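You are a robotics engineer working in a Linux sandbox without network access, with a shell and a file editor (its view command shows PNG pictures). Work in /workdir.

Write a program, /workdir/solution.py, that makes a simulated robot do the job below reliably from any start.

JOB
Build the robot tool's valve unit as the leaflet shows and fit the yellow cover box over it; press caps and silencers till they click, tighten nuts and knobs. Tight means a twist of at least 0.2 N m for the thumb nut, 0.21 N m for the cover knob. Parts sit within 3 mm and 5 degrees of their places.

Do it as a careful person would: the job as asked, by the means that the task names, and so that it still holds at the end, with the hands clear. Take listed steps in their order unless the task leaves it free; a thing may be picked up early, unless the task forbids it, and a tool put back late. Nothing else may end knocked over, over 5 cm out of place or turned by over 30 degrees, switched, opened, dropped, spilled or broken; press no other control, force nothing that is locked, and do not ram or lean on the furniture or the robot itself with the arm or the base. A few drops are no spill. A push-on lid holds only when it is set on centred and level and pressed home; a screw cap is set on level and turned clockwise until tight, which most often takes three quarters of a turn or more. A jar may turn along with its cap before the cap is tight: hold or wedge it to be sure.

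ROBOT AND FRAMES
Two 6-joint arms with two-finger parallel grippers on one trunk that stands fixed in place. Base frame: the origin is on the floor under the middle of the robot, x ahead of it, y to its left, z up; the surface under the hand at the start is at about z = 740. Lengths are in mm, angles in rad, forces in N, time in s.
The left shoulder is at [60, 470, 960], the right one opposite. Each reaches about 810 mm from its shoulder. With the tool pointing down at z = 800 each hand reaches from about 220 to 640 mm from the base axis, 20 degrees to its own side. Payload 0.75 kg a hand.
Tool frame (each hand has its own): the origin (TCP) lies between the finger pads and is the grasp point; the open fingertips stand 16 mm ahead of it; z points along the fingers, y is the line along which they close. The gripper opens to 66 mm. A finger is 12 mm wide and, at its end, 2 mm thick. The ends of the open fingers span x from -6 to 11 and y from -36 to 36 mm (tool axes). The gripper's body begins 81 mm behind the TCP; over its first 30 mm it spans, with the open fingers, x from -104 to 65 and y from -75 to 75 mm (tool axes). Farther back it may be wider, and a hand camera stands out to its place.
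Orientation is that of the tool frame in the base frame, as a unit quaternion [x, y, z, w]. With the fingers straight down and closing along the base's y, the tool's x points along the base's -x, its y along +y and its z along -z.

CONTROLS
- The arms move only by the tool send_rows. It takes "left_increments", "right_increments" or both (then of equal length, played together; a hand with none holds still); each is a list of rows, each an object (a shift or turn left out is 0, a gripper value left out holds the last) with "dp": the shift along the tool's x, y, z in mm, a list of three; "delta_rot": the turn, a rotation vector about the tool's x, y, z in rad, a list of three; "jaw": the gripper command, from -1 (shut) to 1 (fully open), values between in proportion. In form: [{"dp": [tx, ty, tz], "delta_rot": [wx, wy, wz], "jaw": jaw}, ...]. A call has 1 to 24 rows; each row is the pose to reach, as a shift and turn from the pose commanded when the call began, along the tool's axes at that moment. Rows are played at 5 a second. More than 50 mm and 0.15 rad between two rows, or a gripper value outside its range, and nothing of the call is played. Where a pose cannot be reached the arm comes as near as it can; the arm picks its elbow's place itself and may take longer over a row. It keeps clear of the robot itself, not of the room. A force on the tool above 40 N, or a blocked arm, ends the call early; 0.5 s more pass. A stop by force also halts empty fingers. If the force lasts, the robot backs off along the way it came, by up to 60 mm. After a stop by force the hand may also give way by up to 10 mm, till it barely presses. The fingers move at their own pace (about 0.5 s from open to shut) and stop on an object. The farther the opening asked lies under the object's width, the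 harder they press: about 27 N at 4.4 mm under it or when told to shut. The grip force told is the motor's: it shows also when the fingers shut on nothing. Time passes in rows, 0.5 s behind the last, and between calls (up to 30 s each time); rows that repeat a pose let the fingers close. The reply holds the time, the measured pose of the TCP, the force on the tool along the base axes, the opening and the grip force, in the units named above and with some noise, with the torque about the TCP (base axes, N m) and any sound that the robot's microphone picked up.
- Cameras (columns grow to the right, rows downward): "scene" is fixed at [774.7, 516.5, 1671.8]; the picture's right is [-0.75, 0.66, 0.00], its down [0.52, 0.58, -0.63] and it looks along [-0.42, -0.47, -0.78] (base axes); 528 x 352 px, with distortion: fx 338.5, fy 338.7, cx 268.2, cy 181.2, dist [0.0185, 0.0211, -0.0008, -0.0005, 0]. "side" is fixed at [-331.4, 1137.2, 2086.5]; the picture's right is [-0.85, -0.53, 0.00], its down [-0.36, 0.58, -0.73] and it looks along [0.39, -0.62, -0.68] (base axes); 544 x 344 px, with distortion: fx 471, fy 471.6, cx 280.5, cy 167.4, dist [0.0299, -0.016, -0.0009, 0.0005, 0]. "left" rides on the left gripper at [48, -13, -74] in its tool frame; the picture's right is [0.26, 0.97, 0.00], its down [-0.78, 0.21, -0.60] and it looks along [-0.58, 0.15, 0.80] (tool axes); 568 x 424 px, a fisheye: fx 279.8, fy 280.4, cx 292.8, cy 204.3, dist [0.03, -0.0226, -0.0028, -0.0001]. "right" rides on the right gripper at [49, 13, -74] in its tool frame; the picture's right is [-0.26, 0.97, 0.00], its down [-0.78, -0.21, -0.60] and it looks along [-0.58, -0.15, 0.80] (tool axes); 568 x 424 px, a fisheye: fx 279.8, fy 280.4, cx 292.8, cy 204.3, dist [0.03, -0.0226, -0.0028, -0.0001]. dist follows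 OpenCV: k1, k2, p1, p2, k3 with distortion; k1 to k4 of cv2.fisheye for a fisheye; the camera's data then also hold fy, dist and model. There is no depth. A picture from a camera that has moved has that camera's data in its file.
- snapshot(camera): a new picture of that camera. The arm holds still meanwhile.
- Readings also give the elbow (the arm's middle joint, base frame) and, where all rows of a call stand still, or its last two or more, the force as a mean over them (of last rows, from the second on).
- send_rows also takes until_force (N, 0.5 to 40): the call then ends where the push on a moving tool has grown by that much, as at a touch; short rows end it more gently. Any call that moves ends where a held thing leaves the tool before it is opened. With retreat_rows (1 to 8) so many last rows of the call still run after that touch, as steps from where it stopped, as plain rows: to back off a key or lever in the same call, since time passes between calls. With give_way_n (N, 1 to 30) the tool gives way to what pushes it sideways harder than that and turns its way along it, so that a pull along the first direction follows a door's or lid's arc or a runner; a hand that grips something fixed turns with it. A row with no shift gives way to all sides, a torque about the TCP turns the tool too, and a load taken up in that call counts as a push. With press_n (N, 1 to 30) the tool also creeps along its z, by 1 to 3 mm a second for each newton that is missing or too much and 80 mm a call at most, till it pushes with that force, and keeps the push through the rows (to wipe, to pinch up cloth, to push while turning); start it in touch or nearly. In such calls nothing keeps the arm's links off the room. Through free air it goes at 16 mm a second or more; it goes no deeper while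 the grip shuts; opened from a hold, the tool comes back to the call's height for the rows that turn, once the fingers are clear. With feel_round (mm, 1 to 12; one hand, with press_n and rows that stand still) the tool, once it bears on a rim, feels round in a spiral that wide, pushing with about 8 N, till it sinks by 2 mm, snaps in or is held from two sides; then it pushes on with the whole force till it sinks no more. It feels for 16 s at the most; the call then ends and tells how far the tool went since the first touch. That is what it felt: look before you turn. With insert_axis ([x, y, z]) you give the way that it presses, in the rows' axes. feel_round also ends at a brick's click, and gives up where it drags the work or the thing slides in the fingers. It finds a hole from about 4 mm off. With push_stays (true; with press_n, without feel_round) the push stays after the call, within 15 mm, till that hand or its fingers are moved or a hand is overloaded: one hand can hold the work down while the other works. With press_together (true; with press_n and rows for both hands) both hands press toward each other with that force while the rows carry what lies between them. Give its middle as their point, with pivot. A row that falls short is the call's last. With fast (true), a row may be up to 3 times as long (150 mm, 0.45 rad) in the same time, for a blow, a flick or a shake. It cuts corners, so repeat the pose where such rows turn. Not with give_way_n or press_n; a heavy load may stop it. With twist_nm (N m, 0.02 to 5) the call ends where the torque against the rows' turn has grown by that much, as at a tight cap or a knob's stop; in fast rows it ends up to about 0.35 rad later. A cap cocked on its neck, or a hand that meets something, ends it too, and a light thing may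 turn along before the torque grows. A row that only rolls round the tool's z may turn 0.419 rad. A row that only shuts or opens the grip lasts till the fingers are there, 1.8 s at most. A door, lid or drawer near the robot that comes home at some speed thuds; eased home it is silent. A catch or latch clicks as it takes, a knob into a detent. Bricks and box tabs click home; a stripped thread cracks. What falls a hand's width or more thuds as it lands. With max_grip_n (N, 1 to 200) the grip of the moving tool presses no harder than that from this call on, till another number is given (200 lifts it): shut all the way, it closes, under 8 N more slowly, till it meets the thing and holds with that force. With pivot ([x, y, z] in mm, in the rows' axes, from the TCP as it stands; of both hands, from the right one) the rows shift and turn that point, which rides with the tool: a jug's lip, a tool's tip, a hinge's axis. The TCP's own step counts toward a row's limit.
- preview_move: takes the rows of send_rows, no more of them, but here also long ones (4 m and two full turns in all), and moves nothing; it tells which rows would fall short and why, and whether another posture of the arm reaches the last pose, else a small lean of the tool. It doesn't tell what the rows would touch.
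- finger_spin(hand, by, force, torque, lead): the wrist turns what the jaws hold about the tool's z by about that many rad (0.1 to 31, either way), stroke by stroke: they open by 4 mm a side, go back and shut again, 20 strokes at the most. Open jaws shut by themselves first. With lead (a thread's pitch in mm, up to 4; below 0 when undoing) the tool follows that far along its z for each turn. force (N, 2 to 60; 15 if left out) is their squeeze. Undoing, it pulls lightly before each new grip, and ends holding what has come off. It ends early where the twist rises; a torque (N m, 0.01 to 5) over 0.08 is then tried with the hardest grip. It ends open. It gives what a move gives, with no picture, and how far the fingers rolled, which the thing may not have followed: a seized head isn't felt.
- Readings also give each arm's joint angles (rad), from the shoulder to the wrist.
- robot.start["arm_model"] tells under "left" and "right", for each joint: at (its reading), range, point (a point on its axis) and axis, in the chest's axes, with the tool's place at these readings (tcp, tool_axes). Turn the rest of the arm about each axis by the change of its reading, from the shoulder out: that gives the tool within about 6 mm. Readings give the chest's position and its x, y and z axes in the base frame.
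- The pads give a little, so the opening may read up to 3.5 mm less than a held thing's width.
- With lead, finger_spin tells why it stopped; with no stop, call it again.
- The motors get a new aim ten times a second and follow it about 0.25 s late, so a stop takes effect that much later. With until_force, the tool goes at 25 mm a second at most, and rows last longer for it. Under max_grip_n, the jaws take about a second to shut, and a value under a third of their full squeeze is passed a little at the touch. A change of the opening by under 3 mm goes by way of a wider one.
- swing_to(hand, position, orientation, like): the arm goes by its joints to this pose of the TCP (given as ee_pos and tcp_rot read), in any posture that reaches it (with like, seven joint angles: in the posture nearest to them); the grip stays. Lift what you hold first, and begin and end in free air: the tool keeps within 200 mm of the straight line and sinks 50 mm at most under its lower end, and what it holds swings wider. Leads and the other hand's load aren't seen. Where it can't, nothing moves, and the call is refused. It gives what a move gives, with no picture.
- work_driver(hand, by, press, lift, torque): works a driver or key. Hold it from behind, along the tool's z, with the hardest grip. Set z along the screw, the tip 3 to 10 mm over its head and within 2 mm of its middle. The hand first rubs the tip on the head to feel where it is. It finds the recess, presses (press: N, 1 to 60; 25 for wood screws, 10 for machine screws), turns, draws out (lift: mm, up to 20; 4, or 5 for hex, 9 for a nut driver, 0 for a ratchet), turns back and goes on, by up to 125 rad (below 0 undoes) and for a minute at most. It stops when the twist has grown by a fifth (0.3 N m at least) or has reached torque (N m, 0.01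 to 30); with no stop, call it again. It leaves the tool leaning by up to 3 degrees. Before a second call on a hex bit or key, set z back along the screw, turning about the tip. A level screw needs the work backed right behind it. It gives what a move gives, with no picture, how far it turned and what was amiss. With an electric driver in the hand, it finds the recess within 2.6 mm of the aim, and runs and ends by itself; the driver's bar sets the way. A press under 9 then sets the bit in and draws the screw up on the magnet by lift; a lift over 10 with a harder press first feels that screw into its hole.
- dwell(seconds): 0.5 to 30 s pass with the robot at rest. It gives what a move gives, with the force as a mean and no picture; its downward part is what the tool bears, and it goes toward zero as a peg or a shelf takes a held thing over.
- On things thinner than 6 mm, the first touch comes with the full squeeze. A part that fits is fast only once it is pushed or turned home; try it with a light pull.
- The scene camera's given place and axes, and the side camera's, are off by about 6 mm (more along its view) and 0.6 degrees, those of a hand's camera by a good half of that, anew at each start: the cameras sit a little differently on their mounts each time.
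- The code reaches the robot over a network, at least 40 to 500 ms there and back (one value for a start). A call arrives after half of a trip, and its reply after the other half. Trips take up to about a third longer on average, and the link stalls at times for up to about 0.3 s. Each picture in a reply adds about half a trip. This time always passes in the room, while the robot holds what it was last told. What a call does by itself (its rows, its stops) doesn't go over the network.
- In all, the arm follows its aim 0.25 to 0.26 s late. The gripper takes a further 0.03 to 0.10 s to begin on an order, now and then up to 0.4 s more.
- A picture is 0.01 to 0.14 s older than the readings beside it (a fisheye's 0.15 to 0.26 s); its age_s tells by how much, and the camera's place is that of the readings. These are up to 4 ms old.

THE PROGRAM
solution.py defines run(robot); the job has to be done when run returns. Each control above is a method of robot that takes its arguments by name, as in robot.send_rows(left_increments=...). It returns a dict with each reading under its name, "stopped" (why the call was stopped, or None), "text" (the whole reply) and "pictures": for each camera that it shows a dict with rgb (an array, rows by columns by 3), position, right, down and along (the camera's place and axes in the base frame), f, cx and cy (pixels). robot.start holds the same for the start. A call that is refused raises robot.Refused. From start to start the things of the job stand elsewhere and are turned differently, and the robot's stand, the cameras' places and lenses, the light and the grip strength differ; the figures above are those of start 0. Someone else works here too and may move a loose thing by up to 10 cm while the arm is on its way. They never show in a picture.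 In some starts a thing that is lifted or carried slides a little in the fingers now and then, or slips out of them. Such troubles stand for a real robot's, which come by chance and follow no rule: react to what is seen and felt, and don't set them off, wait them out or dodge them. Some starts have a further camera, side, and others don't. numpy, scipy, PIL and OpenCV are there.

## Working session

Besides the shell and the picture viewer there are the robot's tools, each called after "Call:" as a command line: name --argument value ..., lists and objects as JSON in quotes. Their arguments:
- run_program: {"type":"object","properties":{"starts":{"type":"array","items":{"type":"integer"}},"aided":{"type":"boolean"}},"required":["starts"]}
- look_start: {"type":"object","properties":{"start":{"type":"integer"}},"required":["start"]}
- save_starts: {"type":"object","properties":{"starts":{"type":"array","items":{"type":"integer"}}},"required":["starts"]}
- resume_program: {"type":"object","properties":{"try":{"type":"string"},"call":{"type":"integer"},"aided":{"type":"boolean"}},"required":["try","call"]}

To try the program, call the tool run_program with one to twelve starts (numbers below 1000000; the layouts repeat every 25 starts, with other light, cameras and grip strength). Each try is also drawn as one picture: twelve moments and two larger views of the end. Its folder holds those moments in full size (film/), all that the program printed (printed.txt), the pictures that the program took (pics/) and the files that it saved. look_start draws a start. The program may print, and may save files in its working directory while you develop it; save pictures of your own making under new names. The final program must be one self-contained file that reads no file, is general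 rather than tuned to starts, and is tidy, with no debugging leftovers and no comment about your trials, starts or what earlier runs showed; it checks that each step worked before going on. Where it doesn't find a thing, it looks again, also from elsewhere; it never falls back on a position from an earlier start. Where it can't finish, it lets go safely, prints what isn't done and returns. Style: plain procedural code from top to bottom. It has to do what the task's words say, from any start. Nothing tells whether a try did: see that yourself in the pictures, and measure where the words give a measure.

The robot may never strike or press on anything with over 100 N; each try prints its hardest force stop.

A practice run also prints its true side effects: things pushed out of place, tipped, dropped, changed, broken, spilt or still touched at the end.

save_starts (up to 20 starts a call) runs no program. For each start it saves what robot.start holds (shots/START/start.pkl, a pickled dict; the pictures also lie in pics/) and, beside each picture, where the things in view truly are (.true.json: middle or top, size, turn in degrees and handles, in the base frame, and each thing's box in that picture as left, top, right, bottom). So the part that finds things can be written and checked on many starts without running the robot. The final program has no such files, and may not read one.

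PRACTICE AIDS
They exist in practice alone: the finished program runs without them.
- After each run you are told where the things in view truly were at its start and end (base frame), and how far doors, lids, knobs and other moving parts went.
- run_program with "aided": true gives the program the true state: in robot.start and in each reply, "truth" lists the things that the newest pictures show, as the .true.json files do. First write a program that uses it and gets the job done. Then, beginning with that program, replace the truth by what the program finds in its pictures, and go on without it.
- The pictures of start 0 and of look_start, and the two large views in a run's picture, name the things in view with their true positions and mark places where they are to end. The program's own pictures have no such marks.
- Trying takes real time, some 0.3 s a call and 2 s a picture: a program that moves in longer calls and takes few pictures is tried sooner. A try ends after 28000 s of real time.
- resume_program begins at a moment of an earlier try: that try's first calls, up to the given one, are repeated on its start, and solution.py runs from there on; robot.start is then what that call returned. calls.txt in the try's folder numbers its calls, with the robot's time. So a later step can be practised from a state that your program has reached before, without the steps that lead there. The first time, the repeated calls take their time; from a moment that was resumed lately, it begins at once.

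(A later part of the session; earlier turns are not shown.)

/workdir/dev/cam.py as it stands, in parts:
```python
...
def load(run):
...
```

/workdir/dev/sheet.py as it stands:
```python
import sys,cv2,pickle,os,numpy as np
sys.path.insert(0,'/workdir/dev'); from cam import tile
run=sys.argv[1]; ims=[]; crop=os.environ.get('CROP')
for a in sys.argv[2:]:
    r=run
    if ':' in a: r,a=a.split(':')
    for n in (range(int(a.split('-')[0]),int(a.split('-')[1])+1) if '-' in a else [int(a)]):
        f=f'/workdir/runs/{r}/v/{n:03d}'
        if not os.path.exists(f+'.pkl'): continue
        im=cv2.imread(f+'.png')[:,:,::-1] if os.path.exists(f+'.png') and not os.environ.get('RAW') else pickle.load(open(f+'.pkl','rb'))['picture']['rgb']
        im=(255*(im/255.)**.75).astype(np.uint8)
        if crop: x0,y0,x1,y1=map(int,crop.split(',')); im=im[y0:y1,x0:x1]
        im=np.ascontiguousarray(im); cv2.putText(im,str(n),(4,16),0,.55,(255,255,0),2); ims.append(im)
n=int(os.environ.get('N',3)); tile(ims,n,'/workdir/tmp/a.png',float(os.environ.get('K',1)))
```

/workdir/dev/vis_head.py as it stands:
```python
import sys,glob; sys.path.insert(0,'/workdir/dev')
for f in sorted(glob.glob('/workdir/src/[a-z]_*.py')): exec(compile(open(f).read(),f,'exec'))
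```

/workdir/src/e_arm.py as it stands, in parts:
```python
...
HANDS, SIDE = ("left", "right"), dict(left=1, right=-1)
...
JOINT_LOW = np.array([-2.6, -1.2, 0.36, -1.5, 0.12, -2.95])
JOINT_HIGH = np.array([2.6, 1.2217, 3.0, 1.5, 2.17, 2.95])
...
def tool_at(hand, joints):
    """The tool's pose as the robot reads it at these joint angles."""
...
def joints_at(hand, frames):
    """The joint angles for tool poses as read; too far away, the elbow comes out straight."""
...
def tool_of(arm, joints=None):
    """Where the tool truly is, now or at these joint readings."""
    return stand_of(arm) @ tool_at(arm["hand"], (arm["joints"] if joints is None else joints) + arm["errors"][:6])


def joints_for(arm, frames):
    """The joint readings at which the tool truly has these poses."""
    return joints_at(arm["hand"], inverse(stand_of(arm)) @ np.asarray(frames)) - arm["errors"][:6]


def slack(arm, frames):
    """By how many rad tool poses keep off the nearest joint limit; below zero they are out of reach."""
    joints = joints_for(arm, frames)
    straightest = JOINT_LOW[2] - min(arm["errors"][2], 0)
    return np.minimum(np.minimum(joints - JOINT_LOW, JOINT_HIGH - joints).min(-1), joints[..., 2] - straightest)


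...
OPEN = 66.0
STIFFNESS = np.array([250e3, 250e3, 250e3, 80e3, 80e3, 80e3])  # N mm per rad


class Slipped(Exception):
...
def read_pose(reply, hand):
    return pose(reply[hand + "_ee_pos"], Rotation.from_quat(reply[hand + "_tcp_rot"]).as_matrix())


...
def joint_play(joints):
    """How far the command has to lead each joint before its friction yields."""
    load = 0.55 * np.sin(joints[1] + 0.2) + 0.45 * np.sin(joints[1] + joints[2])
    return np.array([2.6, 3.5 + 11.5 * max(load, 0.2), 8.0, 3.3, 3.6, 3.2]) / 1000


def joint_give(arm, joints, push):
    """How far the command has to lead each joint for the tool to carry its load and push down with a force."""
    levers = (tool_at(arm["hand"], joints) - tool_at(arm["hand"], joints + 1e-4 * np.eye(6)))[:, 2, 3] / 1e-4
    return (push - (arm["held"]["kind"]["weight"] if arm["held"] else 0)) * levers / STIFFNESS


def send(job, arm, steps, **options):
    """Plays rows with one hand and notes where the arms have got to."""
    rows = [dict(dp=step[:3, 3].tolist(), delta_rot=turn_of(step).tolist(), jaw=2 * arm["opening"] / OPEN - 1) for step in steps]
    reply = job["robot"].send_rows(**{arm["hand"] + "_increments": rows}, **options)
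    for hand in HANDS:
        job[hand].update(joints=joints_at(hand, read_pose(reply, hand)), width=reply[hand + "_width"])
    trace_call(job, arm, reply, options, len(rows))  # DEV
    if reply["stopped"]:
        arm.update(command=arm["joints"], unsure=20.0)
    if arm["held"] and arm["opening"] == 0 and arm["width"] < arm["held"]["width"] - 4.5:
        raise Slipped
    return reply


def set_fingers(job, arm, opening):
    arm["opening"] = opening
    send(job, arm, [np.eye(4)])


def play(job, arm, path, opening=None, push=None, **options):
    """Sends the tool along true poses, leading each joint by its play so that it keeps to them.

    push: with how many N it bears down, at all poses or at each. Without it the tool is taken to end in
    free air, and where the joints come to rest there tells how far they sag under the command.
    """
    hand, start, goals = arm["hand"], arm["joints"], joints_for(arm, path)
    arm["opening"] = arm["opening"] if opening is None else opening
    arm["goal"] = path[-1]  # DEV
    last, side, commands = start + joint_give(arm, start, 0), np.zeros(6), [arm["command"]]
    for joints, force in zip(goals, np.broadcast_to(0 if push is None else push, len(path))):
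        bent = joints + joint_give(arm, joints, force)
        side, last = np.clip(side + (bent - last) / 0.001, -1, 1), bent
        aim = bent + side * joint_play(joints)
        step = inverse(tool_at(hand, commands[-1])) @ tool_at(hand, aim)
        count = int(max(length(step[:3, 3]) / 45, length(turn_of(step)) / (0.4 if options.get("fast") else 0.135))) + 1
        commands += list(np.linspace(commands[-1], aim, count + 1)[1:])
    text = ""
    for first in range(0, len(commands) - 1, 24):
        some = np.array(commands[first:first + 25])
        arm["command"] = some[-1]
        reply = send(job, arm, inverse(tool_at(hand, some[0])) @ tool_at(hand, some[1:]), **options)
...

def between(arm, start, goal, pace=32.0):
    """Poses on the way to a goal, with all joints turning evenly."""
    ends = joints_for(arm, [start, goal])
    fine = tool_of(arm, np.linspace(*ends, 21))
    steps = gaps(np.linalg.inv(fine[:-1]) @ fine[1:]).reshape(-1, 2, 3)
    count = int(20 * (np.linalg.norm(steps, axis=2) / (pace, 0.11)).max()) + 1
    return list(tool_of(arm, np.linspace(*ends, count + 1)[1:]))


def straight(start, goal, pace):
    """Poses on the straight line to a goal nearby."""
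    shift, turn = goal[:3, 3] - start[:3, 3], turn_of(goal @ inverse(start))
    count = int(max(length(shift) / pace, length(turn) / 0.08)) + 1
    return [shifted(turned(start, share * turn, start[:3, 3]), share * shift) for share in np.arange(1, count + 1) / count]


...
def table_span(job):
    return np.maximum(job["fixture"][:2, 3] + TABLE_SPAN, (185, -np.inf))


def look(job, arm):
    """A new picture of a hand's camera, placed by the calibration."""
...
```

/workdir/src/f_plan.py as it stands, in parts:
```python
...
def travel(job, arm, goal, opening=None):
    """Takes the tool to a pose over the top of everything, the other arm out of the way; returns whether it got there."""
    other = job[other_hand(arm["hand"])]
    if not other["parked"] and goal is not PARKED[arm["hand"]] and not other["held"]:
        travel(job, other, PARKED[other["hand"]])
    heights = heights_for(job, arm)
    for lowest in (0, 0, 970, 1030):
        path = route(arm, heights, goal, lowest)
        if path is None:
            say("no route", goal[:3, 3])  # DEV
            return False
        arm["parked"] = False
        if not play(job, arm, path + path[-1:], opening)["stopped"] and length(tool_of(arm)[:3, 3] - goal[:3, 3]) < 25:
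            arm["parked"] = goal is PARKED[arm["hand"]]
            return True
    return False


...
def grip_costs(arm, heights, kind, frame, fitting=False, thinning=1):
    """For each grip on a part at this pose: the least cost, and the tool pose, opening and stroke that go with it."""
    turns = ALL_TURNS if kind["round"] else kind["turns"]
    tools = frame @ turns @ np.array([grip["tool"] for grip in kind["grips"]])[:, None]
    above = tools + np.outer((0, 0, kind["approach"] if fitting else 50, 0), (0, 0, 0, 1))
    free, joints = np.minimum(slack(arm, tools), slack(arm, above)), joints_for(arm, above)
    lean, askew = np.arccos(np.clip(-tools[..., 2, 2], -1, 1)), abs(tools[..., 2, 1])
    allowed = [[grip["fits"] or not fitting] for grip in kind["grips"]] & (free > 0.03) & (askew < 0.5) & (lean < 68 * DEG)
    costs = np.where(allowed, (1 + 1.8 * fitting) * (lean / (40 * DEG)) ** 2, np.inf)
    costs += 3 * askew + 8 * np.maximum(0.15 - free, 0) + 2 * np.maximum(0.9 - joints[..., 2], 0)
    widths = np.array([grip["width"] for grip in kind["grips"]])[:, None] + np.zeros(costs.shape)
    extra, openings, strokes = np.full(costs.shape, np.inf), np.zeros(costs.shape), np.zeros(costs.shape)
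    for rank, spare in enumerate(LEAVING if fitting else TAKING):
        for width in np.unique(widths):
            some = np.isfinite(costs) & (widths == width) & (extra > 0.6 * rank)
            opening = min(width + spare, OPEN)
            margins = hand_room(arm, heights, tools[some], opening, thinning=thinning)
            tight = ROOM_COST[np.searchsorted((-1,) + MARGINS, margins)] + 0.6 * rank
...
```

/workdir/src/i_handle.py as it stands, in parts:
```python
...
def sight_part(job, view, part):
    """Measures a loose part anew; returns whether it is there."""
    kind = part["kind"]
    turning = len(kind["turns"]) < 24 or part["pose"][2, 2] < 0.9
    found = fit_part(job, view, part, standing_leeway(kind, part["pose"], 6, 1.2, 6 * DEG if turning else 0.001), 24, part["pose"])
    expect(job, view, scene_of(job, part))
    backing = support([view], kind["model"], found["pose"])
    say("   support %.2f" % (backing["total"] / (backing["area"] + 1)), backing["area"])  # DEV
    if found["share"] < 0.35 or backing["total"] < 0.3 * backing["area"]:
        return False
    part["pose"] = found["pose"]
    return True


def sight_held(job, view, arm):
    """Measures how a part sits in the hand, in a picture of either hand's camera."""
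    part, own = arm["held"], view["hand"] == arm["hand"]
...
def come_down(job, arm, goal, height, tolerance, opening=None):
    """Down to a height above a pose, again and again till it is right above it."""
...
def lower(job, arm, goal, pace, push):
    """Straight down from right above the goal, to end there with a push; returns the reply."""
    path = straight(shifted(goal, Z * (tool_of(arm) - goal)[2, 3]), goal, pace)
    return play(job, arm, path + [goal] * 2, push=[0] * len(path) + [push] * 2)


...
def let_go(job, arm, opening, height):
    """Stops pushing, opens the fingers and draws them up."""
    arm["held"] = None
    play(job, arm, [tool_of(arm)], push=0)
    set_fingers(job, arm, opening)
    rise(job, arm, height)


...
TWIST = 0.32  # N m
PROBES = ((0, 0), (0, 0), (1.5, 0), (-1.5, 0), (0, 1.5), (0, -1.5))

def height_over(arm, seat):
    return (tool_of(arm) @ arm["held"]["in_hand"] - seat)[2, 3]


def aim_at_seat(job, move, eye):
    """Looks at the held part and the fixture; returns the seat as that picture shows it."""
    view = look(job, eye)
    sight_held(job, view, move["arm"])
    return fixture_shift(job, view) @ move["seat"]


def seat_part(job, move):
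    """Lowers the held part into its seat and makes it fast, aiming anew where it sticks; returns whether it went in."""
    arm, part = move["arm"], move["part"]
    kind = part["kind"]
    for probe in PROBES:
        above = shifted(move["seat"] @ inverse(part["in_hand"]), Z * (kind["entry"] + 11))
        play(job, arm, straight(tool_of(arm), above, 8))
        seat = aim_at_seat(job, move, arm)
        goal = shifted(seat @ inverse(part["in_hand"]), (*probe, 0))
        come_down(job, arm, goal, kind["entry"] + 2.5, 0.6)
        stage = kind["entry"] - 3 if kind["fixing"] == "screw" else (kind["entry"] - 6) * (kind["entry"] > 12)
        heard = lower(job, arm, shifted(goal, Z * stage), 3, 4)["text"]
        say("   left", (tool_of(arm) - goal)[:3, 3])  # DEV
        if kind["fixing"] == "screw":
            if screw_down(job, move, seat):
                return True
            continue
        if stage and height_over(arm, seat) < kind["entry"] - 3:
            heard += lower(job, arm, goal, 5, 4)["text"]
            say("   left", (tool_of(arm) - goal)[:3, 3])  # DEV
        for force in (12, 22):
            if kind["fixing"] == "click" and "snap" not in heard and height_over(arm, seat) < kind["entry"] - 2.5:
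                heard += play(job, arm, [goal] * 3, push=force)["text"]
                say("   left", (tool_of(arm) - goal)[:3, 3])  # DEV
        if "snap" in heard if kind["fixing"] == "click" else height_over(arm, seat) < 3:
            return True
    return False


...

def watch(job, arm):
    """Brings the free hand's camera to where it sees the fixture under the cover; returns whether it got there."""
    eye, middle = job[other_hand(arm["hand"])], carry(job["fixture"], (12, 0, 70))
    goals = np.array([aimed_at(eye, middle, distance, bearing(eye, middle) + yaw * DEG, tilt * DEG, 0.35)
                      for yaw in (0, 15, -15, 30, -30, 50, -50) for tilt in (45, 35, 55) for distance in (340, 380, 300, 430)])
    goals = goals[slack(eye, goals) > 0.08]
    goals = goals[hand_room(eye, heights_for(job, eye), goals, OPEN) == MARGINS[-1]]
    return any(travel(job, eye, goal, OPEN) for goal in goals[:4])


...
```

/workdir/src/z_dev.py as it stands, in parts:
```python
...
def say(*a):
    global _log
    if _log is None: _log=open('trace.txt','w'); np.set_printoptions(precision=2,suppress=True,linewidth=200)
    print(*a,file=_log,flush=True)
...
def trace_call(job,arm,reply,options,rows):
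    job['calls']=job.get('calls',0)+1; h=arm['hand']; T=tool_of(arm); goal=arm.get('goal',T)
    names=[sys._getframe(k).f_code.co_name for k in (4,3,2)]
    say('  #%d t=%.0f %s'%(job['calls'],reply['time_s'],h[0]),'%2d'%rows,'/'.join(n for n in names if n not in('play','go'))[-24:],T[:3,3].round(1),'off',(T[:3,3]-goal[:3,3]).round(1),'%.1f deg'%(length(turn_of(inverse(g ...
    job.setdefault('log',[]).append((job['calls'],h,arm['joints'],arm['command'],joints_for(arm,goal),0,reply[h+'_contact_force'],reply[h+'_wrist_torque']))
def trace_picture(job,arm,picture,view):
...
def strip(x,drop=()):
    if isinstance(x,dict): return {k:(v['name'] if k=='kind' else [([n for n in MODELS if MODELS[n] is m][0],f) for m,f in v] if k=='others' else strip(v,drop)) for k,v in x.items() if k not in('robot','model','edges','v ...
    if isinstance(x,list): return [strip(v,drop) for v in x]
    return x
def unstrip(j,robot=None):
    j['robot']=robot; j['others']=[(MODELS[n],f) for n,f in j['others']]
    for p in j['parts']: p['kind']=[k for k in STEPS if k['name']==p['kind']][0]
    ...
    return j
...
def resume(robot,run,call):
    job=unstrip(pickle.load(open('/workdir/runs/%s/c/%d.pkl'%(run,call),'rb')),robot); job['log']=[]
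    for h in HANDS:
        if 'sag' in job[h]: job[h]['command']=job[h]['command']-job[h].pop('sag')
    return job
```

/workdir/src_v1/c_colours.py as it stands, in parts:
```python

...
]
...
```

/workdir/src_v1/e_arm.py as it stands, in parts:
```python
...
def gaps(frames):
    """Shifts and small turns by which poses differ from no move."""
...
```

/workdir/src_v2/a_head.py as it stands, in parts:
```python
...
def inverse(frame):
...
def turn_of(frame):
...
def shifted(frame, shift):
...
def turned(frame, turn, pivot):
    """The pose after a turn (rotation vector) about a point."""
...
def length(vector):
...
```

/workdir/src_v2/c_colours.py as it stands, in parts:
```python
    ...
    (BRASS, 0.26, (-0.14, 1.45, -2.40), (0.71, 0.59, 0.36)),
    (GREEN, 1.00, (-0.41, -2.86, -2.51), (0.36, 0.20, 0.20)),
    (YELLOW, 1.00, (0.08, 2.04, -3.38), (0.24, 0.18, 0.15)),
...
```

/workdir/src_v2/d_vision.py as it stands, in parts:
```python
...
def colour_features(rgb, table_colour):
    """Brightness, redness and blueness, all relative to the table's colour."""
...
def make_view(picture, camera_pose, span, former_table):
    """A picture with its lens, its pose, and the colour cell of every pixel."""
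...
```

```bash
cd /workdir; grep -A2 -h "picture" runs/016_start*/trace.txt | grep -B1 "fit thumb nut" | grep -v "^--" | cut -c1-100 | head -70; CROP=170,60,400,260 K=1.6 N=3 python dev/sheet.py 016_start107 66 67 69 70 016_start101:46 016_start101:45
```

```text
  #242 picture 47 left
   fit thumb nut 0.72 26 [-0.12  0.11 -0.12 -0.   -0.    0.  ] [0.6  0.35 1.07 0.4  0.4  0.06]
  #250 picture 48 left
   fit thumb nut 0.66 26 [-0.09 -0.07 -0.04 -0.03  0.5   0.01] [0.44 0.27 0.76 1.17 2.54 1.2 ]
  #332 picture 49 right
   fit thumb nut 0.53 18 [0.98 0.44 0.04 0.   0.   0.  ] [0.41 0.29 1.03 0.4  0.4  0.06]
  #340 picture 50 right
   fit thumb nut 0.13 4 [ 0.04  0.05  0.08  0.   -0.03 -0.01] [0.79 0.49 0.99 1.19 2.96 1.2 ]
   fit thumb nut 0.64 23 [-2.46 -0.35 -4.18 -0.04 -1.26  0.05] [0.55 0.26 0.96 1.83 4.69 1.99]
  #356 picture 54 right
   fit thumb nut 0.27 9 [ 1.14 -0.32 -0.11  0.   -0.    0.  ] [0.45 0.58 1.06 0.4  0.4  0.06]
  #365 picture 58 right
   fit thumb nut 0.23 8 [-0.27 -1.67  0.02 -0.    0.   -0.  ] [0.47 0.65 1.08 0.4  0.4  0.06]
  #374 picture 62 right
   fit thumb nut 0.25 8 [ 1.17 -1.69 -0.09  0.    0.   -0.  ] [0.45 0.61 1.07 0.4  0.4  0.06]
  #383 picture 66 right
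   fit thumb nut 0.27 9 [-0.51 -1.64 -0.07  0.    0.   -0.  ] [0.51 0.64 1.1  0.4  0.4  0.06]
  #392 picture 70 right
   fit thumb nut 0.28 10 [ 0.16 -1.13 -0.   -0.    0.    0.  ] [0.5  0.6  1.08 0.4  0.4  0.06]
  #401 picture 74 right
   fit thumb nut 0.25 9 [ 0.08 -2.02  0.04 -0.   -0.   -0.  ] [0.56 0.65 1.08 0.4  0.4  0.06]
  #410 picture 78 right
   fit thumb nut 0.26 8 [-0.71 -1.79  0.    0.    0.   -0.  ] [0.5  0.75 1.11 0.4  0.4  0.06]
  #183 picture 41 left
   fit thumb nut 0.63 23 [-0.5  -0.19 -0.11 -0.    0.   -0.  ] [0.37 0.35 1.06 0.4  0.4  0.06]
  #191 picture 42 left
   fit thumb nut 0.65 21 [ 0.08  0.08  0.11 -0.02  0.14 -0.01] [0.55 0.28 0.79 1.15 2.52 1.19]
  #266 picture 43 left
   fit thumb nut 0.60 20 [-0.76 -0.08 -0.14  0.   -0.   -0.  ] [0.33 0.34 1.02 0.4  0.4  0.06]
  #279 picture 44 left
   fit thumb nut 0.55 19 [-0.25 -0.06 -0.17 -0.04 -0.13  0.02] [0.66 0.33 0.82 1.15 2.34 1.19]
   fit thumb nut 0.60 21 [-1.2   0.12  0.66 -0.04  1.86 -0.04] [0.98 0.51 1.6  1.84 4.22 1.98]
  #290 picture 45 left
   fit thumb nut 0.11 3 [-0.13  0.04 -0.16  0.03 -0.05 -0.01] [0.75 0.56 0.94 1.18 2.87 1.2 ]
   fit thumb nut 0.10 3 [-2.72 -0.09 -1.64 -0.03 -0.8   0.03] [1.9  0.83 2.95 1.98 9.66 1.99]
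  #301 picture 46 left
   fit thumb nut 0.07 2 [ 0.    0.05 -0.02  0.02  0.02 -0.01] [0.82 0.6  1.07 1.19 2.96 1.2 ]
   fit thumb nut 0.13 3 [ 2.5   0.11  0.55  0.05 -0.67 -0.04] [1.44 0.75 2.55 1.96 8.44 1.99]
  #200 picture 42 left
   fit thumb nut 0.63 18 [-0.48 -0.02  0.08  0.   -0.   -0.  ] [0.5  0.41 1.12 0.4  0.4  0.06]
  #207 picture 43 left
   fit thumb nut 0.55 18 [-0.59  0.16 -0.58  0.   -0.04 -0.01] [0.61 0.31 0.79 1.18 2.49 1.2 ]
   fit thumb nut 0.68 23 [-0.93  0.33 -0.3   0.17 -2.13  0.01] [1.09 0.33 1.41 1.89 4.37 1.99]
  #341 picture 44 right
   fit thumb nut 0.56 20 [ 0.45  0.5  -0.04 -0.   -0.    0.  ] [0.67 0.32 0.96 0.4  0.4  0.06]
  #348 picture 45 right
   fit thumb nut 0.09 3 [-0.05  0.02 -0.04  0.02  0.05 -0.  ] [0.75 0.51 1.12 1.19 2.98 1.2 ]
   fit thumb nut 0.46 16 [-3.18  0.29  0.79  0.04  2.95 -0.08] [1.05 0.43 2.17 1.95 4.98 1.98]
  #360 picture 46 right
   fit thumb nut 0.08 2 [-0.01 -0.   -0.03  0.01 -0.02 -0.  ] [0.75 0.55 1.02 1.2  2.98 1.19]
   fit thumb nut 0.48 18 [-2.    0.   -3.24 -0.03 -6.12 -0.01] [0.85 0.46 1.82 1.89 4.84 1.95]
  #289 picture 51 left
   fit thumb nut 0.54 16 [-0.63 -0.26 -0.04 -0.   -0.    0.  ] [0.32 0.45 1.14 0.4  0.4  0.06]
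  #297 picture 52 left
   fit thumb nut 0.72 22 [-0.27 -0.14 -0.28 -0.06 -0.73  0.  ] [0.52 0.27 0.76 1.18 2.45 1.2 ]
  #384 picture 53 right
   fit thumb nut 0.63 24 [-0.99  0.54  0.03  0.   -0.01 -0.  ] [0.97 0.47 0.92 0.4  0.4  0.06]
  #397 picture 54 right
   fit thumb nut 0.13 4 [-0.01  0.06  0.05  0.01  0.08 -0.02] [0.73 0.51 1.   1.19 2.83 1.19]
   fit thumb nut 0.52 19 [-5.57  0.09 -4.75 -0.2  -0.7   0.05] [1.3  0.41 1.87 1.8  2.72 1.93]
  #216 picture 44 left
   fit thumb nut 0.80 27 [ 0.49 -0.67 -0.21  0.    0.    0.  ] [0.48 0.29 1.01 0.4  0.4  0.06]
  #226 picture 45 left
   fit thumb nut 0.51 19 [-0.3   0.2  -0.3   0.04  0.15 -0.03] [0.5  0.35 0.85 1.16 2.52 1.2 ]
   fit thumb nut 0.62 26 [-0.49  0.56  0.   -0.06  2.12 -0.1 ] [0.85 0.44 1.68 1.81 4.89 1.99]
  #300 picture 46 left
   fit thumb nut 0.55 19 [ 0.3  -0.89 -0.06  0.   -0.    0.  ] [0.46 0.52 1.09 0.4  0.4  0.06]
  #312 picture 47 left
   fit thumb nut 0.54 21 [ 0.14  0.35 -0.07 -0.14  0.16  0.  ] [0.53 0.3  0.84 1.13 2.24 1.19]
   fit thumb nut 0.64 24 [-0.2   0.4  -0.02 -0.27  2.34  0.04] [0.88 0.48 1.83 1.78 3.9  1.98]
```

View /workdir/tmp/a.png

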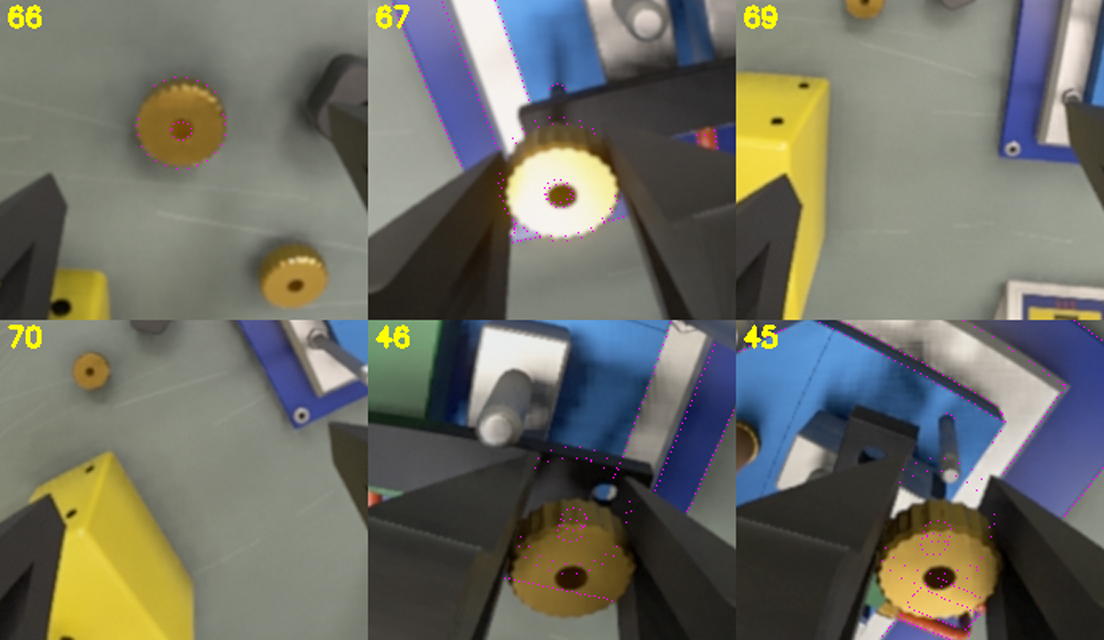

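```bash
cd /workdir; for s in 100 101 102 103 106; do echo == $s; grep -h "== plan thumb\|== plan knob\|   stroke\|pulled up\|^   left" runs/016_start$s/trace.txt | awk '/plan thumb/{p=1} p' | sed 's/== plan//; s/cost.*stroke/ /; s/   stroke//; s/False//; s/sunk /s/; s/height /h/; s/   left.*//' | tr '\n' ';' | sed 's/;;*/;/g; s/  */ /g' | cut -c1-1500; echo; done; ls runs/016_start102; cat runs/016_start102/printed.txt | tail -30 | cut -c1-250
```

```text
== 100
 thumb nut left 315; pulled up by 1.4; 5.50 s1.7 h4.3; 5.50 s2.6 h3.1; 5.50 s3.5 h1.0; 5.50 s4.4 h1.7; 5.50 s5.2 h-1.3; 5.50 s6.1 h-0.2; 5.50 s7.0 h-2.1; 5.50 s7.9 h-1.8; 3.59 True s8.4 h-1.9; 0.12 True s8.5 h-1.5; thumb nut right 300; thumb nut right 300; thumb nut right 300; thumb nut right 300; thumb nut right 300; thumb nut right 300; thumb nut right 300; thumb nut right 300;

== 101
 thumb nut left 315; pulled up by 0.1; 5.50 s1.7 h1.9; 5.50 s2.6 h0.7; 5.50 s3.5 h1.5; 5.50 s4.4 h1.2; 5.50 s5.2 h0.1; 5.50 s6.1 h-1.2; 4.90 True s6.9 h-0.6; 0.96 True s7.1 h-1.5; 1.31 True s7.3 h-2.5; 0.48 True s7.3 h-2.9; thumb nut left 315; pulled up by 10.2; pulled up by 3.8;

== 102
 thumb nut left 330; pulled up by 0.6; 5.76 s1.8 h5.0; 5.76 s2.7 h4.0; 5.76 s3.7 h1.8; 5.76 s4.6 h1.5; 5.76 s5.5 h1.3; 5.76 s6.4 h0.9; 5.76 s7.3 h0.1; 1.44 True s7.6 h-0.8; 0.60 True s7.7 h-1.0; 0.60 True s7.8 h-1.0; 0.60 True s7.8 h0.4; 0.60 True s7.9 h0.5; 0.60 True s8.0 h0.7; 0.60 True s8.1 h-0.5; 1.44 True s8.4 h-1.0; 0.60 True s8.5 h0.3; 0.60 True s8.6 h-0.6; 0.60 True s8.7 h-1.7; 0.60 True s8.7 h-1.3; 0.60 True s8.8 h-0.3; thumb nut right 270; pulled up by 4.6; pulled up by 0.2; 0.47 True s0.3 h4.4; 0.47 True s0.3 h2.8; knob left 315; pulled up by 0.5; 5.50 s2.2 h4.4; 5.50 s3.3 h3.1; 5.50 s4.4 h4.0; 5.50 s5.5 h0.7; 5.50 s6.6 h-1.7; 5.26 True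 s7.6 h1.1; 0.12 True s7.6 h-1.2; knob right 315; pulled up by 0.2; 5.50 s2.2 h5.1; 5.50 s3.3 h1.1; 5.50 s4.4 h-1.1; 5.50 s5.5 h-4.9; 5.50 s6.6 h-1.9; 5.14 True s7.6 h-3.3; 0.48 True s7.7 h-2.3;

== 103
 thumb nut left 315; pulled up by 1.0; 5.50 s1.7 h5.7; 5.50 s2.6 h5.6; 5.50 s3.5 h6.2; 5.50 s4.4 h5.4; 5.50 s5.2 h4.4; 5.50 s6.1 h2.6; 5.50 s7.0 h3.6; 5.50 s7.9 h4.0; 4.78 True s8.6 h7.7; 0.48 True s8.7 h8.0; thumb nut right 210;

== 106
 thumb nut left 300; pulled up by 0.8; 5.24 s1.7 h3.7; 5.24 s2.5 h2.4; 5.24 s3.3 h1.7; 5.24 s4.2 h1.1; 5.24 s5.0 h0.0; 5.24 s5.8 h-0.7; 5.24 s6.7 h-1.0; 5.24 True s7.5 h0.2; 2.74 True s7.9 h-0.4; 0.12 True s8.0 h-1.2; thumb nut left 180; pulled up by 9.4; pulled up by 10.6; pulled up by 7.1; pulled up by 0.2; 3.14 s1.0 h8.5; 3.14 s1.5 h7.6; 3.14 s2.0 h6.5; 3.14 s2.5 h6.4; 3.14 s3.0 h5.4; 3.14 s3.5 h6.2; 3.14 s4.0 h6.7; 3.14 s4.5 h7.2; 3.14 s5.0 h3.2; 3.14 s5.5 h2.6; 3.14 s6.0 h2.7; 0.58 True s6.1 h0.9; 0.58 True s6.2 h2.8; 1.63 True s6.4 h-1.3; 0.47 True s6.5 h2.2;

c
calls.txt
film
film.png
pics
printed.txt
solution.py
trace.txt
v
Not sure: the thumb nut may not be tight.
Not sure: the thumb nut may not be tight.
```

```bash
cd /workdir; grep -l crack runs/*/trace.txt; python - <<'E'
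import pickle,numpy as np,glob
s=pickle.load(open(sorted(glob.glob('shots/*/start.pkl'))[0],'rb'))
for j in s['arm_model']['left']['joints'] if 'joints' in s['arm_model']['left'] else []: print(j['range'])
exec(open('/workdir/dev/vis_head.py').read())
d=pickle.load(open('runs/016_start107/v/067.pkl','rb')); j=d['job']
im=d['picture']['rgb'].astype(np.float32)
f=colour_features(im,j['right']['table']); print(j['right']['table'])
for (x,y) in [(275,175),(290,165),(305,180),(290,197),(263,178),(318,178),(290,148)]: print(im[y,x],f[y,x].round(2))
E
```

```text
[140.8861  143.94699 131.31241]
[244. 240. 224.] [0.56 0.61 0.38]
[244. 239. 203.] [ 0.53  0.68 -1.  ]
[244. 240. 199.] [ 0.52  0.63 -1.23]
[245. 241. 233.] [0.58 0.6  0.87]
[244. 239. 177.] [ 0.49  0.7  -1.92]
[245. 235. 146.] [ 0.43  1.01 -2.46]
[85. 60. 20.] [-0.82  2.39 -2.73]
```

```bash
cd /workdir; cp -r src src_v3; python - <<'E'
import re
def sub(f,a,b,n=1):
    s=open(f).read(); assert s.count(a)>=1,(f,a); open(f,'w').write(s.replace(a,b) if n==0 else s.replace(a,b,n))
sub('src/c_colours.py','''    (GREEN, 1.00''','''    (BRASS, 0.05, (0.45, 0.80, -1.50), (0.20, 0.30, 0.90)),
    (GREEN, 1.00''')
f='src/e_arm.py'
sub(f,'''  # N mm per rad
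''','''  # N mm per rad
OWN_WEIGHT = np.array([0, 10, 6, 1.6, 1.6, 0])  # N at the tool that would bend each joint as the arm's own weight does
''')
sub(f,'''    return (push - (arm["held"]["kind"]["weight"] if arm["held"] else 0)) * levers / STIFFNESS''',
'''    return (push - OWN_WEIGHT - (arm["held"]["kind"]["weight"] if arm["held"] else 0)) * levers / STIFFNESS''')
s=open(f).read()
a=s.index('def send(job'); b=s.index('def between(')
s=s[:a]+'''def send(job, arm, steps, **options):
    """Plays rows with one hand and notes where the arms have got to."""
    rows = [dict(dp=step[:3, 3].tolist(), delta_rot=turn_of(step).tolist(), jaw=2 * arm["opening"] / OPEN - 1) for step in steps]
    reply = job["robot"].send_rows(**{arm["hand"] + "_increments": rows}, **options)
    for hand in HANDS:
        job[hand].update(joints=joints_at(hand, read_pose(reply, hand)), width=reply[hand + "_width"])
    trace_call(job, arm, reply, options, len(rows))  # DEV
    reply["short"] = bool(reply["stopped"]) or "out of reach" in reply["text"]
    if reply["short"]:
        arm.update(command=arm["joints"] + (0 if reply["stopped"] else joint_give(arm, arm["joints"], 0)),
                   unsure=0.5 if "torque grew" in reply["text"] else 5.0)
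    if arm["held"] and arm["opening"] == 0 and arm["width"] < arm["held"]["width"] - 4.5:
        raise Slipped
    return reply


def set_fingers(job, arm, opening):
    arm["opening"] = opening
    send(job, arm, [np.eye(4)])


def rows_between(hand, start, aim, most_turn):
    """Joint angles from a start on to an aim, in steps that one row each can take."""
    for count in itertools.count(1):
        joints = np.linspace(start, aim, count + 1)
        frames = tool_at(hand, joints)
        steps = gaps(np.linalg.inv(frames[:-1]) @ frames[1:]).reshape(-1, 2, 3)
        if (np.linalg.norm(steps, axis=2) < (45, most_turn)).all() and abs(aim - start).max() < 0.7 * count:
            return list(joints[1:])


def play(job, arm, path, opening=None, push=None, **options):
    """Sends the tool along true poses, leading each joint by its play so that it keeps to them.

    push: with how many N it bears down, at all poses or at each. Without it the tool is taken to end in
    free air, and where the joints come to rest there tells how far the command has drifted.
    """
    hand, start = arm["hand"], arm["joints"]
    goals = np.clip(np.unwrap(np.vstack([start, joints_for(arm, path)]), axis=0)[1:], JOINT_LOW - 0.03, JOINT_HIGH + 0.01)
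    arm["opening"] = arm["opening"] if opening is None else opening
    arm["goal"] = path[-1]  # DEV
    last, side, commands = start + joint_give(arm, start, 0), np.zeros(6), [arm["command"]]
    for joints, force in zip(goals, np.broadcast_to(0 if push is None else push, len(path))):
        bent = joints + joint_give(arm, joints, force)
        side, last = np.clip(side + (bent - last) / 0.001, -1, 1), bent
        commands += rows_between(hand, commands[-1], bent + side * joint_play(joints), 0.38 if options.get("fast") else 0.135)
    text = ""
    for first in range(0, len(commands) - 1, 24):
        some = np.array(commands[first:first + 25])
        arm["command"] = some[-1]
        reply = send(job, arm, inverse(tool_at(hand, some[0])) @ tool_at(hand, some[1:]), **options)
        text += reply["text"]
        if reply["short"]:
            return dict(reply, text=text)
    arm["unsure"] += 0.03 + (length(goals[-1] - start) / 0.6) ** 2
    if push is None:
        arm["unsure"] /= 1 + arm["unsure"]
        arm["command"] = arm["command"] - arm["unsure"] * np.clip(goals[-1] - arm["joints"], -0.06, 0.06) * (abs(side) > 0.9)
    return dict(reply, text=text)


'''+s[b:]
open(f,'w').write(s)
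E
python - <<'E'
import pickle,glob
s=pickle.load(open(sorted(glob.glob('/workdir/shots/*/start.pkl'))[0],'rb'))
print(s['arm_model']['left'])
E
python dev/t60.py 017_start102 017_start107 | grep sag; grep -h "torque grew" runs/016_start102/trace.txt | head -2 | cut -c100-400
```

```text
{'at': [0.88104, 0.14643, 0.0, 1.41633, 0.0, 1.59418, 0.87703], 'range': [[-3.05433, 3.05433], [-1.81514, 1.22173], [0.0, 0.0], [0.03491, 3.10669], [-3.05433, 3.05433], [-1.8326, 2.19911], [-3.05433, 3.05433]], 'point': [[60.0, 470.0, -48.0], [60.0, 470.0, 0.0], [60.0, 470.0, 0.0], [125.4, 390.8, 288.1], [252.6, 236.5, 289.7], [316.3, 159.4, 290.5], [315.3, 160.6, 185.8]], 'axis': [[0.0, 0.0, -1.0], [0.7713, 0.6364, 0.0], [0.0, 0.0, 0.0], [0.7713, 0.6364, 0.0], [-0.6364, 0.7713, -0.008], [0.7713, 0.6364, 0.0], [0.0098, -0.0119, 0.9999]], 'slides': [False, False, False, False, False, False, False], 'tcp': [314.4, 161.8, 90.8], 'tool_axes': [[-1.0, 0.0031, 0.009], [0.0032, 0.9999, 0.0119], [-0.009, 0.0119, -0.9999]]}
017_start102 sag [-14.9  -9.3   0.9  -5.9  -6.3  -5.8] play [0.53 1.11 0.95 0.93 0.5  0.81] std [1.   1.   1.01 1.73 1.64 1.65] [np.float64(0.85), np.float64(0.83), np.float64(1.07), np.float64(1.19)]
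017_start107 sag [-15.3  -6.8   4.9  -7.1 -12.4  -1.8] play [0.27 1.13 0.84 0.92 0.64 1.03] std [1.42 1.39 1.32 1.85 2.02 1.58] [np.float64(1.2), np.float64(1.1), np.float64(1.53), np.float64(1.59)]
5.] Tz -0.18 w 23.3 g 32.0 {'twist_nm': 0.32} stopped in row 14 (left hand): the torque grew by the amount asked; the commanded pose is now the measured one 
.] Tz -0.04 w 23.7 g 32.0 {'twist_nm': 0.32} stopped in row 8 (left hand): the torque grew by the amount asked; the commanded pose is now the measured one 
```

```bash
cd /workdir; python - <<'E'
def sub(f,a,b,n=1):
    s=open(f).read(); assert s.count(a)>=1,(f,a); open(f,'w').write(s.replace(a,b) if n==0 else s.replace(a,b,n))
sub('src/e_arm.py','JOINT_LOW - 0.03, JOINT_HIGH + 0.01)','JOINT_LOW - 0.03, JOINT_HIGH)')
sub('src/e_arm.py','''        arm["command"] = some[-1]
''','''        arm["command"] = some[-1]
        arm["side"] = side * (push is None) * (first + 25 >= len(commands))  # DEV
''')
sub('src/e_arm.py','''    arm["opening"] = opening
    send(''','''    arm["opening"] = opening
    arm["side"] = np.zeros(6)  # DEV
    send(''')
sub('src/z_dev.py',"joints_for(arm,goal),0,","joints_for(arm,goal),arm.get('side'),")
sub('src/z_dev.py',"""        if 'sag' in job[h]: job[h]['command']=job[h]['command']-job[h].pop('sag')
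""","""        if int(run[:3])<18: job[h]['unsure']=20
""")
sub('src/f_plan.py','+ 2 * np.maximum(0.9 - joints[..., 2], 0)','+ (3 + 2.5 * kind["weight"]) * np.maximum(0.9 - joints[..., 2], 0)')
sub('src/f_plan.py','''        if not play(job, arm, path + path[-1:], opening)["stopped"] and length(''','''        if not play(job, arm, path + path[-1:], opening)["stopped"] and length(''')
f='src/i_handle.py'
sub(f,'''    """Stops pushing, opens the fingers and draws them up."""
    arm["held"] = None
    play(job, arm, [tool_of(arm)], push=0)
''','''    arm["held"] = None
''')
s=open(f).read()
a=s.index('def seat_part('); b=s.index('def watch(')
s=s[:a]+'''def rub_in(job, arm, seat, goal, radii):
    """Rubs the held part round on what it has stuck on, in a widening spiral, for it to drop in; returns the reply."""
    centre = shifted(goal, Z * ((tool_of(arm) - goal)[2, 3] - 2))
    path = [shifted(turned(centre, Z * 0.4 * DEG * radius * np.sin(1.5 * k), seat[:3, 3]), radius * np.array([np.cos(0.6 * k), np.sin(0.6 * k), 0]))
            for k, radius in enumerate(np.linspace(*radii, 21))]
    return play(job, arm, path + [centre] * 2, push=3)


def push_in(job, arm, seat, goal):
    """Lowers the held part from right above its seat all the way; returns whether it got there, or clicked if it should."""
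    kind = arm["held"]["kind"]
    stage = (kind["entry"] - 6) * (kind["entry"] > 12)
    heard = lower(job, arm, shifted(goal, Z * stage), 3, 4)["text"]
    say("   left", (tool_of(arm) - goal)[:3, 3])  # DEV
    for radii in ((1, 3), (3, 5)):
        if "snap" not in heard and kind["entry"] + 4 > height_over(arm, seat) > kind["entry"] - 3:
            heard += rub_in(job, arm, seat, goal, radii)["text"]
            say("   left", (tool_of(arm) - goal)[:3, 3])  # DEV
    if 2 < height_over(arm, seat) < kind["entry"] - 2.5 and "snap" not in heard:
        heard += lower(job, arm, goal, 5, 4)["text"]
        say("   left", (tool_of(arm) - goal)[:3, 3])  # DEV
    if kind["fixing"] == "set":
        return height_over(arm, seat) < 3
    for force in (12, 22):
        if "snap" not in heard and height_over(arm, seat) < kind["entry"] - 2.5:
            heard += play(job, arm, [goal] * 3, push=force)["text"]
            say("   left", (tool_of(arm) - goal)[:3, 3])  # DEV
    play(job, arm, [tool_of(arm)], push=0)
    return "snap" in heard


def seat_part(job, move):
    """Brings the held part into its seat, aiming anew where it sticks; returns whether it went in."""
    arm, part = move["arm"], move["part"]
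    kind = part["kind"]
    for probe in PROBES:
        above = shifted(move["seat"] @ inverse(part["in_hand"]), Z * (kind["entry"] + 11))
        if play(job, arm, straight(tool_of(arm), above, 8))["short"]:
            return False
        seat = aim_at_seat(job, move, arm)
        goal = shifted(seat @ inverse(part["in_hand"]), (*probe, 0))
        if slack(arm, np.array([goal, shifted(goal, Z * kind["entry"])])).min() < 0:
            return False
        come_down(job, arm, goal, kind["entry"] + 2.5, 1.0)
        if start_thread(job, move, seat, goal) if kind["fixing"] == "screw" else push_in(job, arm, seat, goal):
            return True
    return False


# ------------------------------------------------------------------ screwing

def is_fast(job, arm):
    """Whether what the fingers hold withstands a light pull."""
    start = tool_of(arm)
    play(job, arm, [shifted(start, Z * 3)] * 3, push=-7)
    say("   pulled up by %.1f" % (tool_of(arm) - start)[2, 3])  # DEV
    return (tool_of(arm) - start)[2, 3] < 3


def stroke(job, arm, start, axis, angle):
    """Turns the hand clockwise about a screw's axis; returns how far it got and whether the twist stopped it."""
    angles = np.linspace(0, angle, int(angle / 0.12) + 2)
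    path = [turned(start, -Z * each, axis) for each in angles]
    twisted = "torque grew" in play(job, arm, path[1:], push=3, twist_nm=TWIST)["text"]
    return angles[np.argmin([length(turn_of(inverse(step) @ tool_of(arm))) for step in path])], twisted


def turn_back(job, arm, start, axis, angle):
    angles = np.linspace(angle, 0, int(angle / 0.36) + 2)
    play(job, arm, [shifted(turned(start, -Z * each, axis), Z * 4) for each in angles], fast=True)


def start_thread(job, move, seat, goal):
    """Sets the held part on its post and gives it a first turn; returns whether it has taken the thread."""
    arm, part, axis = move["arm"], move["part"], seat[:3, 3]
    lower(job, arm, shifted(goal, Z * (part["kind"]["entry"] - 3)), 3, 4)
    say("   left", (tool_of(arm) - goal)[:3, 3])  # DEV
    height = height_over(arm, seat)
    start = shifted(seat @ inverse(part["in_hand"]), Z * height)
    angle, _ = stroke(job, arm, start, axis, move["stroke"])
    if not is_fast(job, arm):
        turn_back(job, arm, shifted(start, Z * 4), axis, angle)
        return False
    part.update(move=dict(move, seat=seat), top=min(height, part["kind"]["entry"]), angle=angle,
                sunk=part["kind"]["thread"][1] * angle / (2 * np.pi), tight=False)
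    arm["held"] = None
    play(job, arm, [tool_of(arm)], push=0)
    return True


def screw_down(job, part, limit):
    """Screws a started part on by strokes, till it has sunk as far as the limit or the twist stops the hand twice running."""
    move, (depth, pitch) = part["move"], part["kind"]["thread"]
    arm, axis, stops, missed = move["arm"], move["seat"][:3, 3], 0, 0
    while stops < 2 and missed < 3 and part["sunk"] < limit - 0.05:
        start = shifted(move["seat"] @ move["grip"], Z * (part["top"] - min(part["sunk"], depth) - 1.5 * missed))
        set_fingers(job, arm, move["release"])
        turn_back(job, arm, start, axis, part["angle"])
        come_down(job, arm, start, 0, 1.5)
        set_fingers(job, arm, 0)
        if abs(arm["width"] - part["width"]) > 3.5:
            part["angle"], missed = 0, missed + 1
            continue
        part["angle"], twisted = stroke(job, arm, start, axis, min(move["stroke"], (limit - part["sunk"]) / pitch * 2 * np.pi))
        part["sunk"] += max(pitch * part["angle"] / (2 * np.pi), 0.04)
        stops = stops + 1 if twisted and part["angle"] < 0.8 else int(twisted)
        say("   stroke %.2f" % part["angle"], twisted, "sunk %.1f" % part["sunk"], "height %.1f" % (tool_of(arm) - move["seat"] @ move["grip"])[2, 3])  # DEV
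    part["tight"] = stops == 2 and part["sunk"] > 0.7 * depth


def tighten(job, part):
    """Goes back to a part that sits on its thread and tightens it; returns whether it is tight."""
    move = part["move"]
    if travel(job, move["arm"], shifted(move["seat"] @ move["grip"], Z * 35), move["release"]):
        come_down(job, move["arm"], move["seat"] @ move["grip"], 18, 2)
        part["angle"] = 0
        screw_down(job, part, part["sunk"] + 3)
        let_go(job, move["arm"], move["release"], 35)
    return part["tight"]


# ------------------------------------------------------------------ the cover

'''+s[b:]
s=s.replace('''            return False
    else:
        sight_held(job, look(job, arm), arm)
''','''            return False
        if kind["fixing"] == "screw":
            alone = kind is NUT and sum(each["kind"] is NUT and each["placed"] for each in job["parts"]) == 1
            screw_down(job, part, kind["thread"][0] + (-0.6 if alone else 3))  # one tight nut alone would lever the bar up
    else:
        sight_held(job, look(job, arm), arm)
''')
s=s.replace('PROBES = ((0, 0), (0, 0), (1.5, 0), (-1.5, 0), (0, 1.5), (0, -1.5))','PROBES = ((0, 0), (0, 0), (1.2, 1.2), (-1.2, -1.2))')
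open(f,'w').write(s)
sub('src/j_run.py','''                return


def run''','''                return
        for part in job["parts"]:
            if part["kind"] is kind and kind["fixing"] == "screw" and not (part["tight"] or tighten(job, part)):
                print("Not done: a", kind["name"], "is not tight.")


def run''')
sub('src/z_dev.py',"'edges','view','views','tries')","'edges','view','views','tries','move')")
E
cat > dev/build.py <<'E'
import sys,glob,re
final='final' in sys.argv
out=''
for f in sorted(glob.glob('/workdir/src/[a-z]_*.py')):
    if final and 'z_dev' in f: continue
    s=open(f).read()
    if final: s=''.join(l for l in s.splitlines(True) if not l.rstrip().endswith('# DEV'))
    out+=('\n\n' if out else '')+s.strip('\n')+'\n'
if final: out=re.sub(r',\n\s+\)',')',out)
open('/workdir/solution.py','w').write(out); compile(out,'solution.py','exec'); print(len(out.splitlines()),'lines')
E
python dev/build.py; python - <<'E'
exec(open('/workdir/dev/vis_head.py').read())
os.chdir('/workdir/tmp')
for run,n in (('016_start107',67),('016_start102',45),('016_start103',54),('016_start106',45)):
    d=pickle.load(open(f'/workdir/runs/{run}/v/{n:03d}.pkl','rb')); job=unstrip(d['job']); arm=job[d['hand']]
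    v=make_view(d['picture'],d['pose'],table_span(job),arm['table']); v.update(joints=d['joints'],hand=d['hand'],width=d['width'])
    sight_held(job,v,arm)
print(open('trace.txt').read())
E
```

```text
1869 lines
   fit thumb nut 0.14 4 [-0.1   0.04 -0.13 -0.    0.   -0.01] [0.7  0.52 1.05 1.2  2.96 1.2 ]
   fit thumb nut 0.40 13 [-2.22  0.03  1.52  0.03  1.72 -0.01] [0.95 0.41 1.96 1.98 5.23 1.99]
   fit thumb nut 0.12 4 [-0.07  0.02 -0.04  0.02  0.05 -0.  ] [0.73 0.5  1.1  1.2  2.98 1.2 ]
   fit thumb nut 0.47 16 [-3.24  0.21  0.88  0.01  2.5  -0.06] [1.04 0.45 2.09 1.95 4.69 1.98]
   fit thumb nut 0.15 5 [ 0.    0.06  0.05  0.01  0.04 -0.02] [0.75 0.52 1.   1.19 2.86 1.19]
   fit thumb nut 0.50 18 [-5.49  0.08 -4.88 -0.19 -0.67  0.05] [1.28 0.41 1.86 1.8  2.69 1.93]
   fit thumb nut 0.53 19 [-0.28  0.18 -0.3   0.04  0.08 -0.03] [0.5  0.36 0.85 1.16 2.52 1.2 ]
   fit thumb nut 0.63 26 [-0.44  0.53 -0.1  -0.05  2.25 -0.1 ] [0.88 0.46 1.76 1.81 4.76 1.99]
```

```bash
cd /workdir; for s in 100 101 102 103 106 107; do awk '/== plan/{k=$3" "$4" "$5; t=$0; sub(/.*tilt/,"",t); sub(/\[.*/,"",t); p=($3=="thumb"||$3=="knob")} p&&/pick\/set_fingers/{w=$0; sub(/.*off/,"",w); sub(/deg.* w /," w ",w); printf "%s %s %s", k, t, w} p&&/pick\/rise/{w=$0; sub(/.* w /," w ",w); printf "%s", w; n=1} p&&n&&/seat_part/{w=$0; sub(/.* w /," w ",w); print w; n=0}' runs/016_start$s/trace.txt | sed 's/  */ /g'; done; CROP=200,90,380,240 K=2 N=3 RAW=1 python dev/sheet.py 016_start107:67 016_start102:45 016_start103:54 016_start106:45 016_start100:48 016_start103:52
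```

```text
thumb nut left 0>0 [-0.1 -0.7 0.2] 0.5 w 24.7 g 33.4 w 24.7 g 33.3 w 24.7 g 33.1 
thumb nut right 0>0 [ 1.3 0.3 -0.2] 0.4 w 24.7 g 32.5 w 24.7 g 33.0 w 22.9 g 33.0 
thumb nut left 0>0 [0.6 0.6 0.2] 0.1 w 23.8 g 32.6 w 23.8 g 32.6 w 22.9 g 33.0 
thumb nut left 0>0 [-0.2 2.1 -2.9] 0.7 w 23.3 g 33.1 w 23.3 g 32.8 w 23.3 g 32.5 
thumb nut left 16>16 [ 0.1 -0. 0.2] 0.2 w 23.3 g 31.6 w 23.3 g 32.3 w 23.3 g 31.9 
thumb nut right 8>8 [ 0.5 -1.3 -0.1] 0.2 w 23.0 g 32.1 w 23.0 g 32.2 w 23.0 g 32.2 
knob left cost 0>0 [ 0.3 0.1 -0.2] 0.5 w 27.7 g 32.1 w 27.7 g 32.2 w 27.7 g 31.9 
knob right cost 0>0 [1.2 1.7 1.4] 0.5 w 27.0 g 31.9 w 27.0 g 32.0 w 27.0 g 32.2 
thumb nut left 16>16 [-0.1 -0.6 1.7] 0.2 w 22.8 g 33.0 w 22.8 g 32.7 w 22.8 g 33.0 
thumb nut right 24>24 [-1.7 -0.6 -1.5] 0.4 w 23.2 g 33.4 w 23.2 g 33.1 w 23.2 g 32.5 
thumb nut left 8>8 [ 0.5 -0.7 -1.1] 0.4 w 24.3 g 26.5 w 24.3 g 26.9 w 24.3 g 27.0 
thumb nut left 16>16 [ 0.3 -0.6 0.3] 0.4 w 25.0 g 27.2 w 25.0 g 27.3 w 25.0 g 26.9 
thumb nut right 0>0 [ 0.6 0.2 -0.6] 0.5 w 23.3 g 27.5 w 23.3 g 27.3 w 23.2 g 27.2 
thumb nut right 0>0 [4.9 1.2 1.8] 1.0 w 23.6 g 27.2 w 23.6 g 27.0 w 23.3 g 27.1 
```

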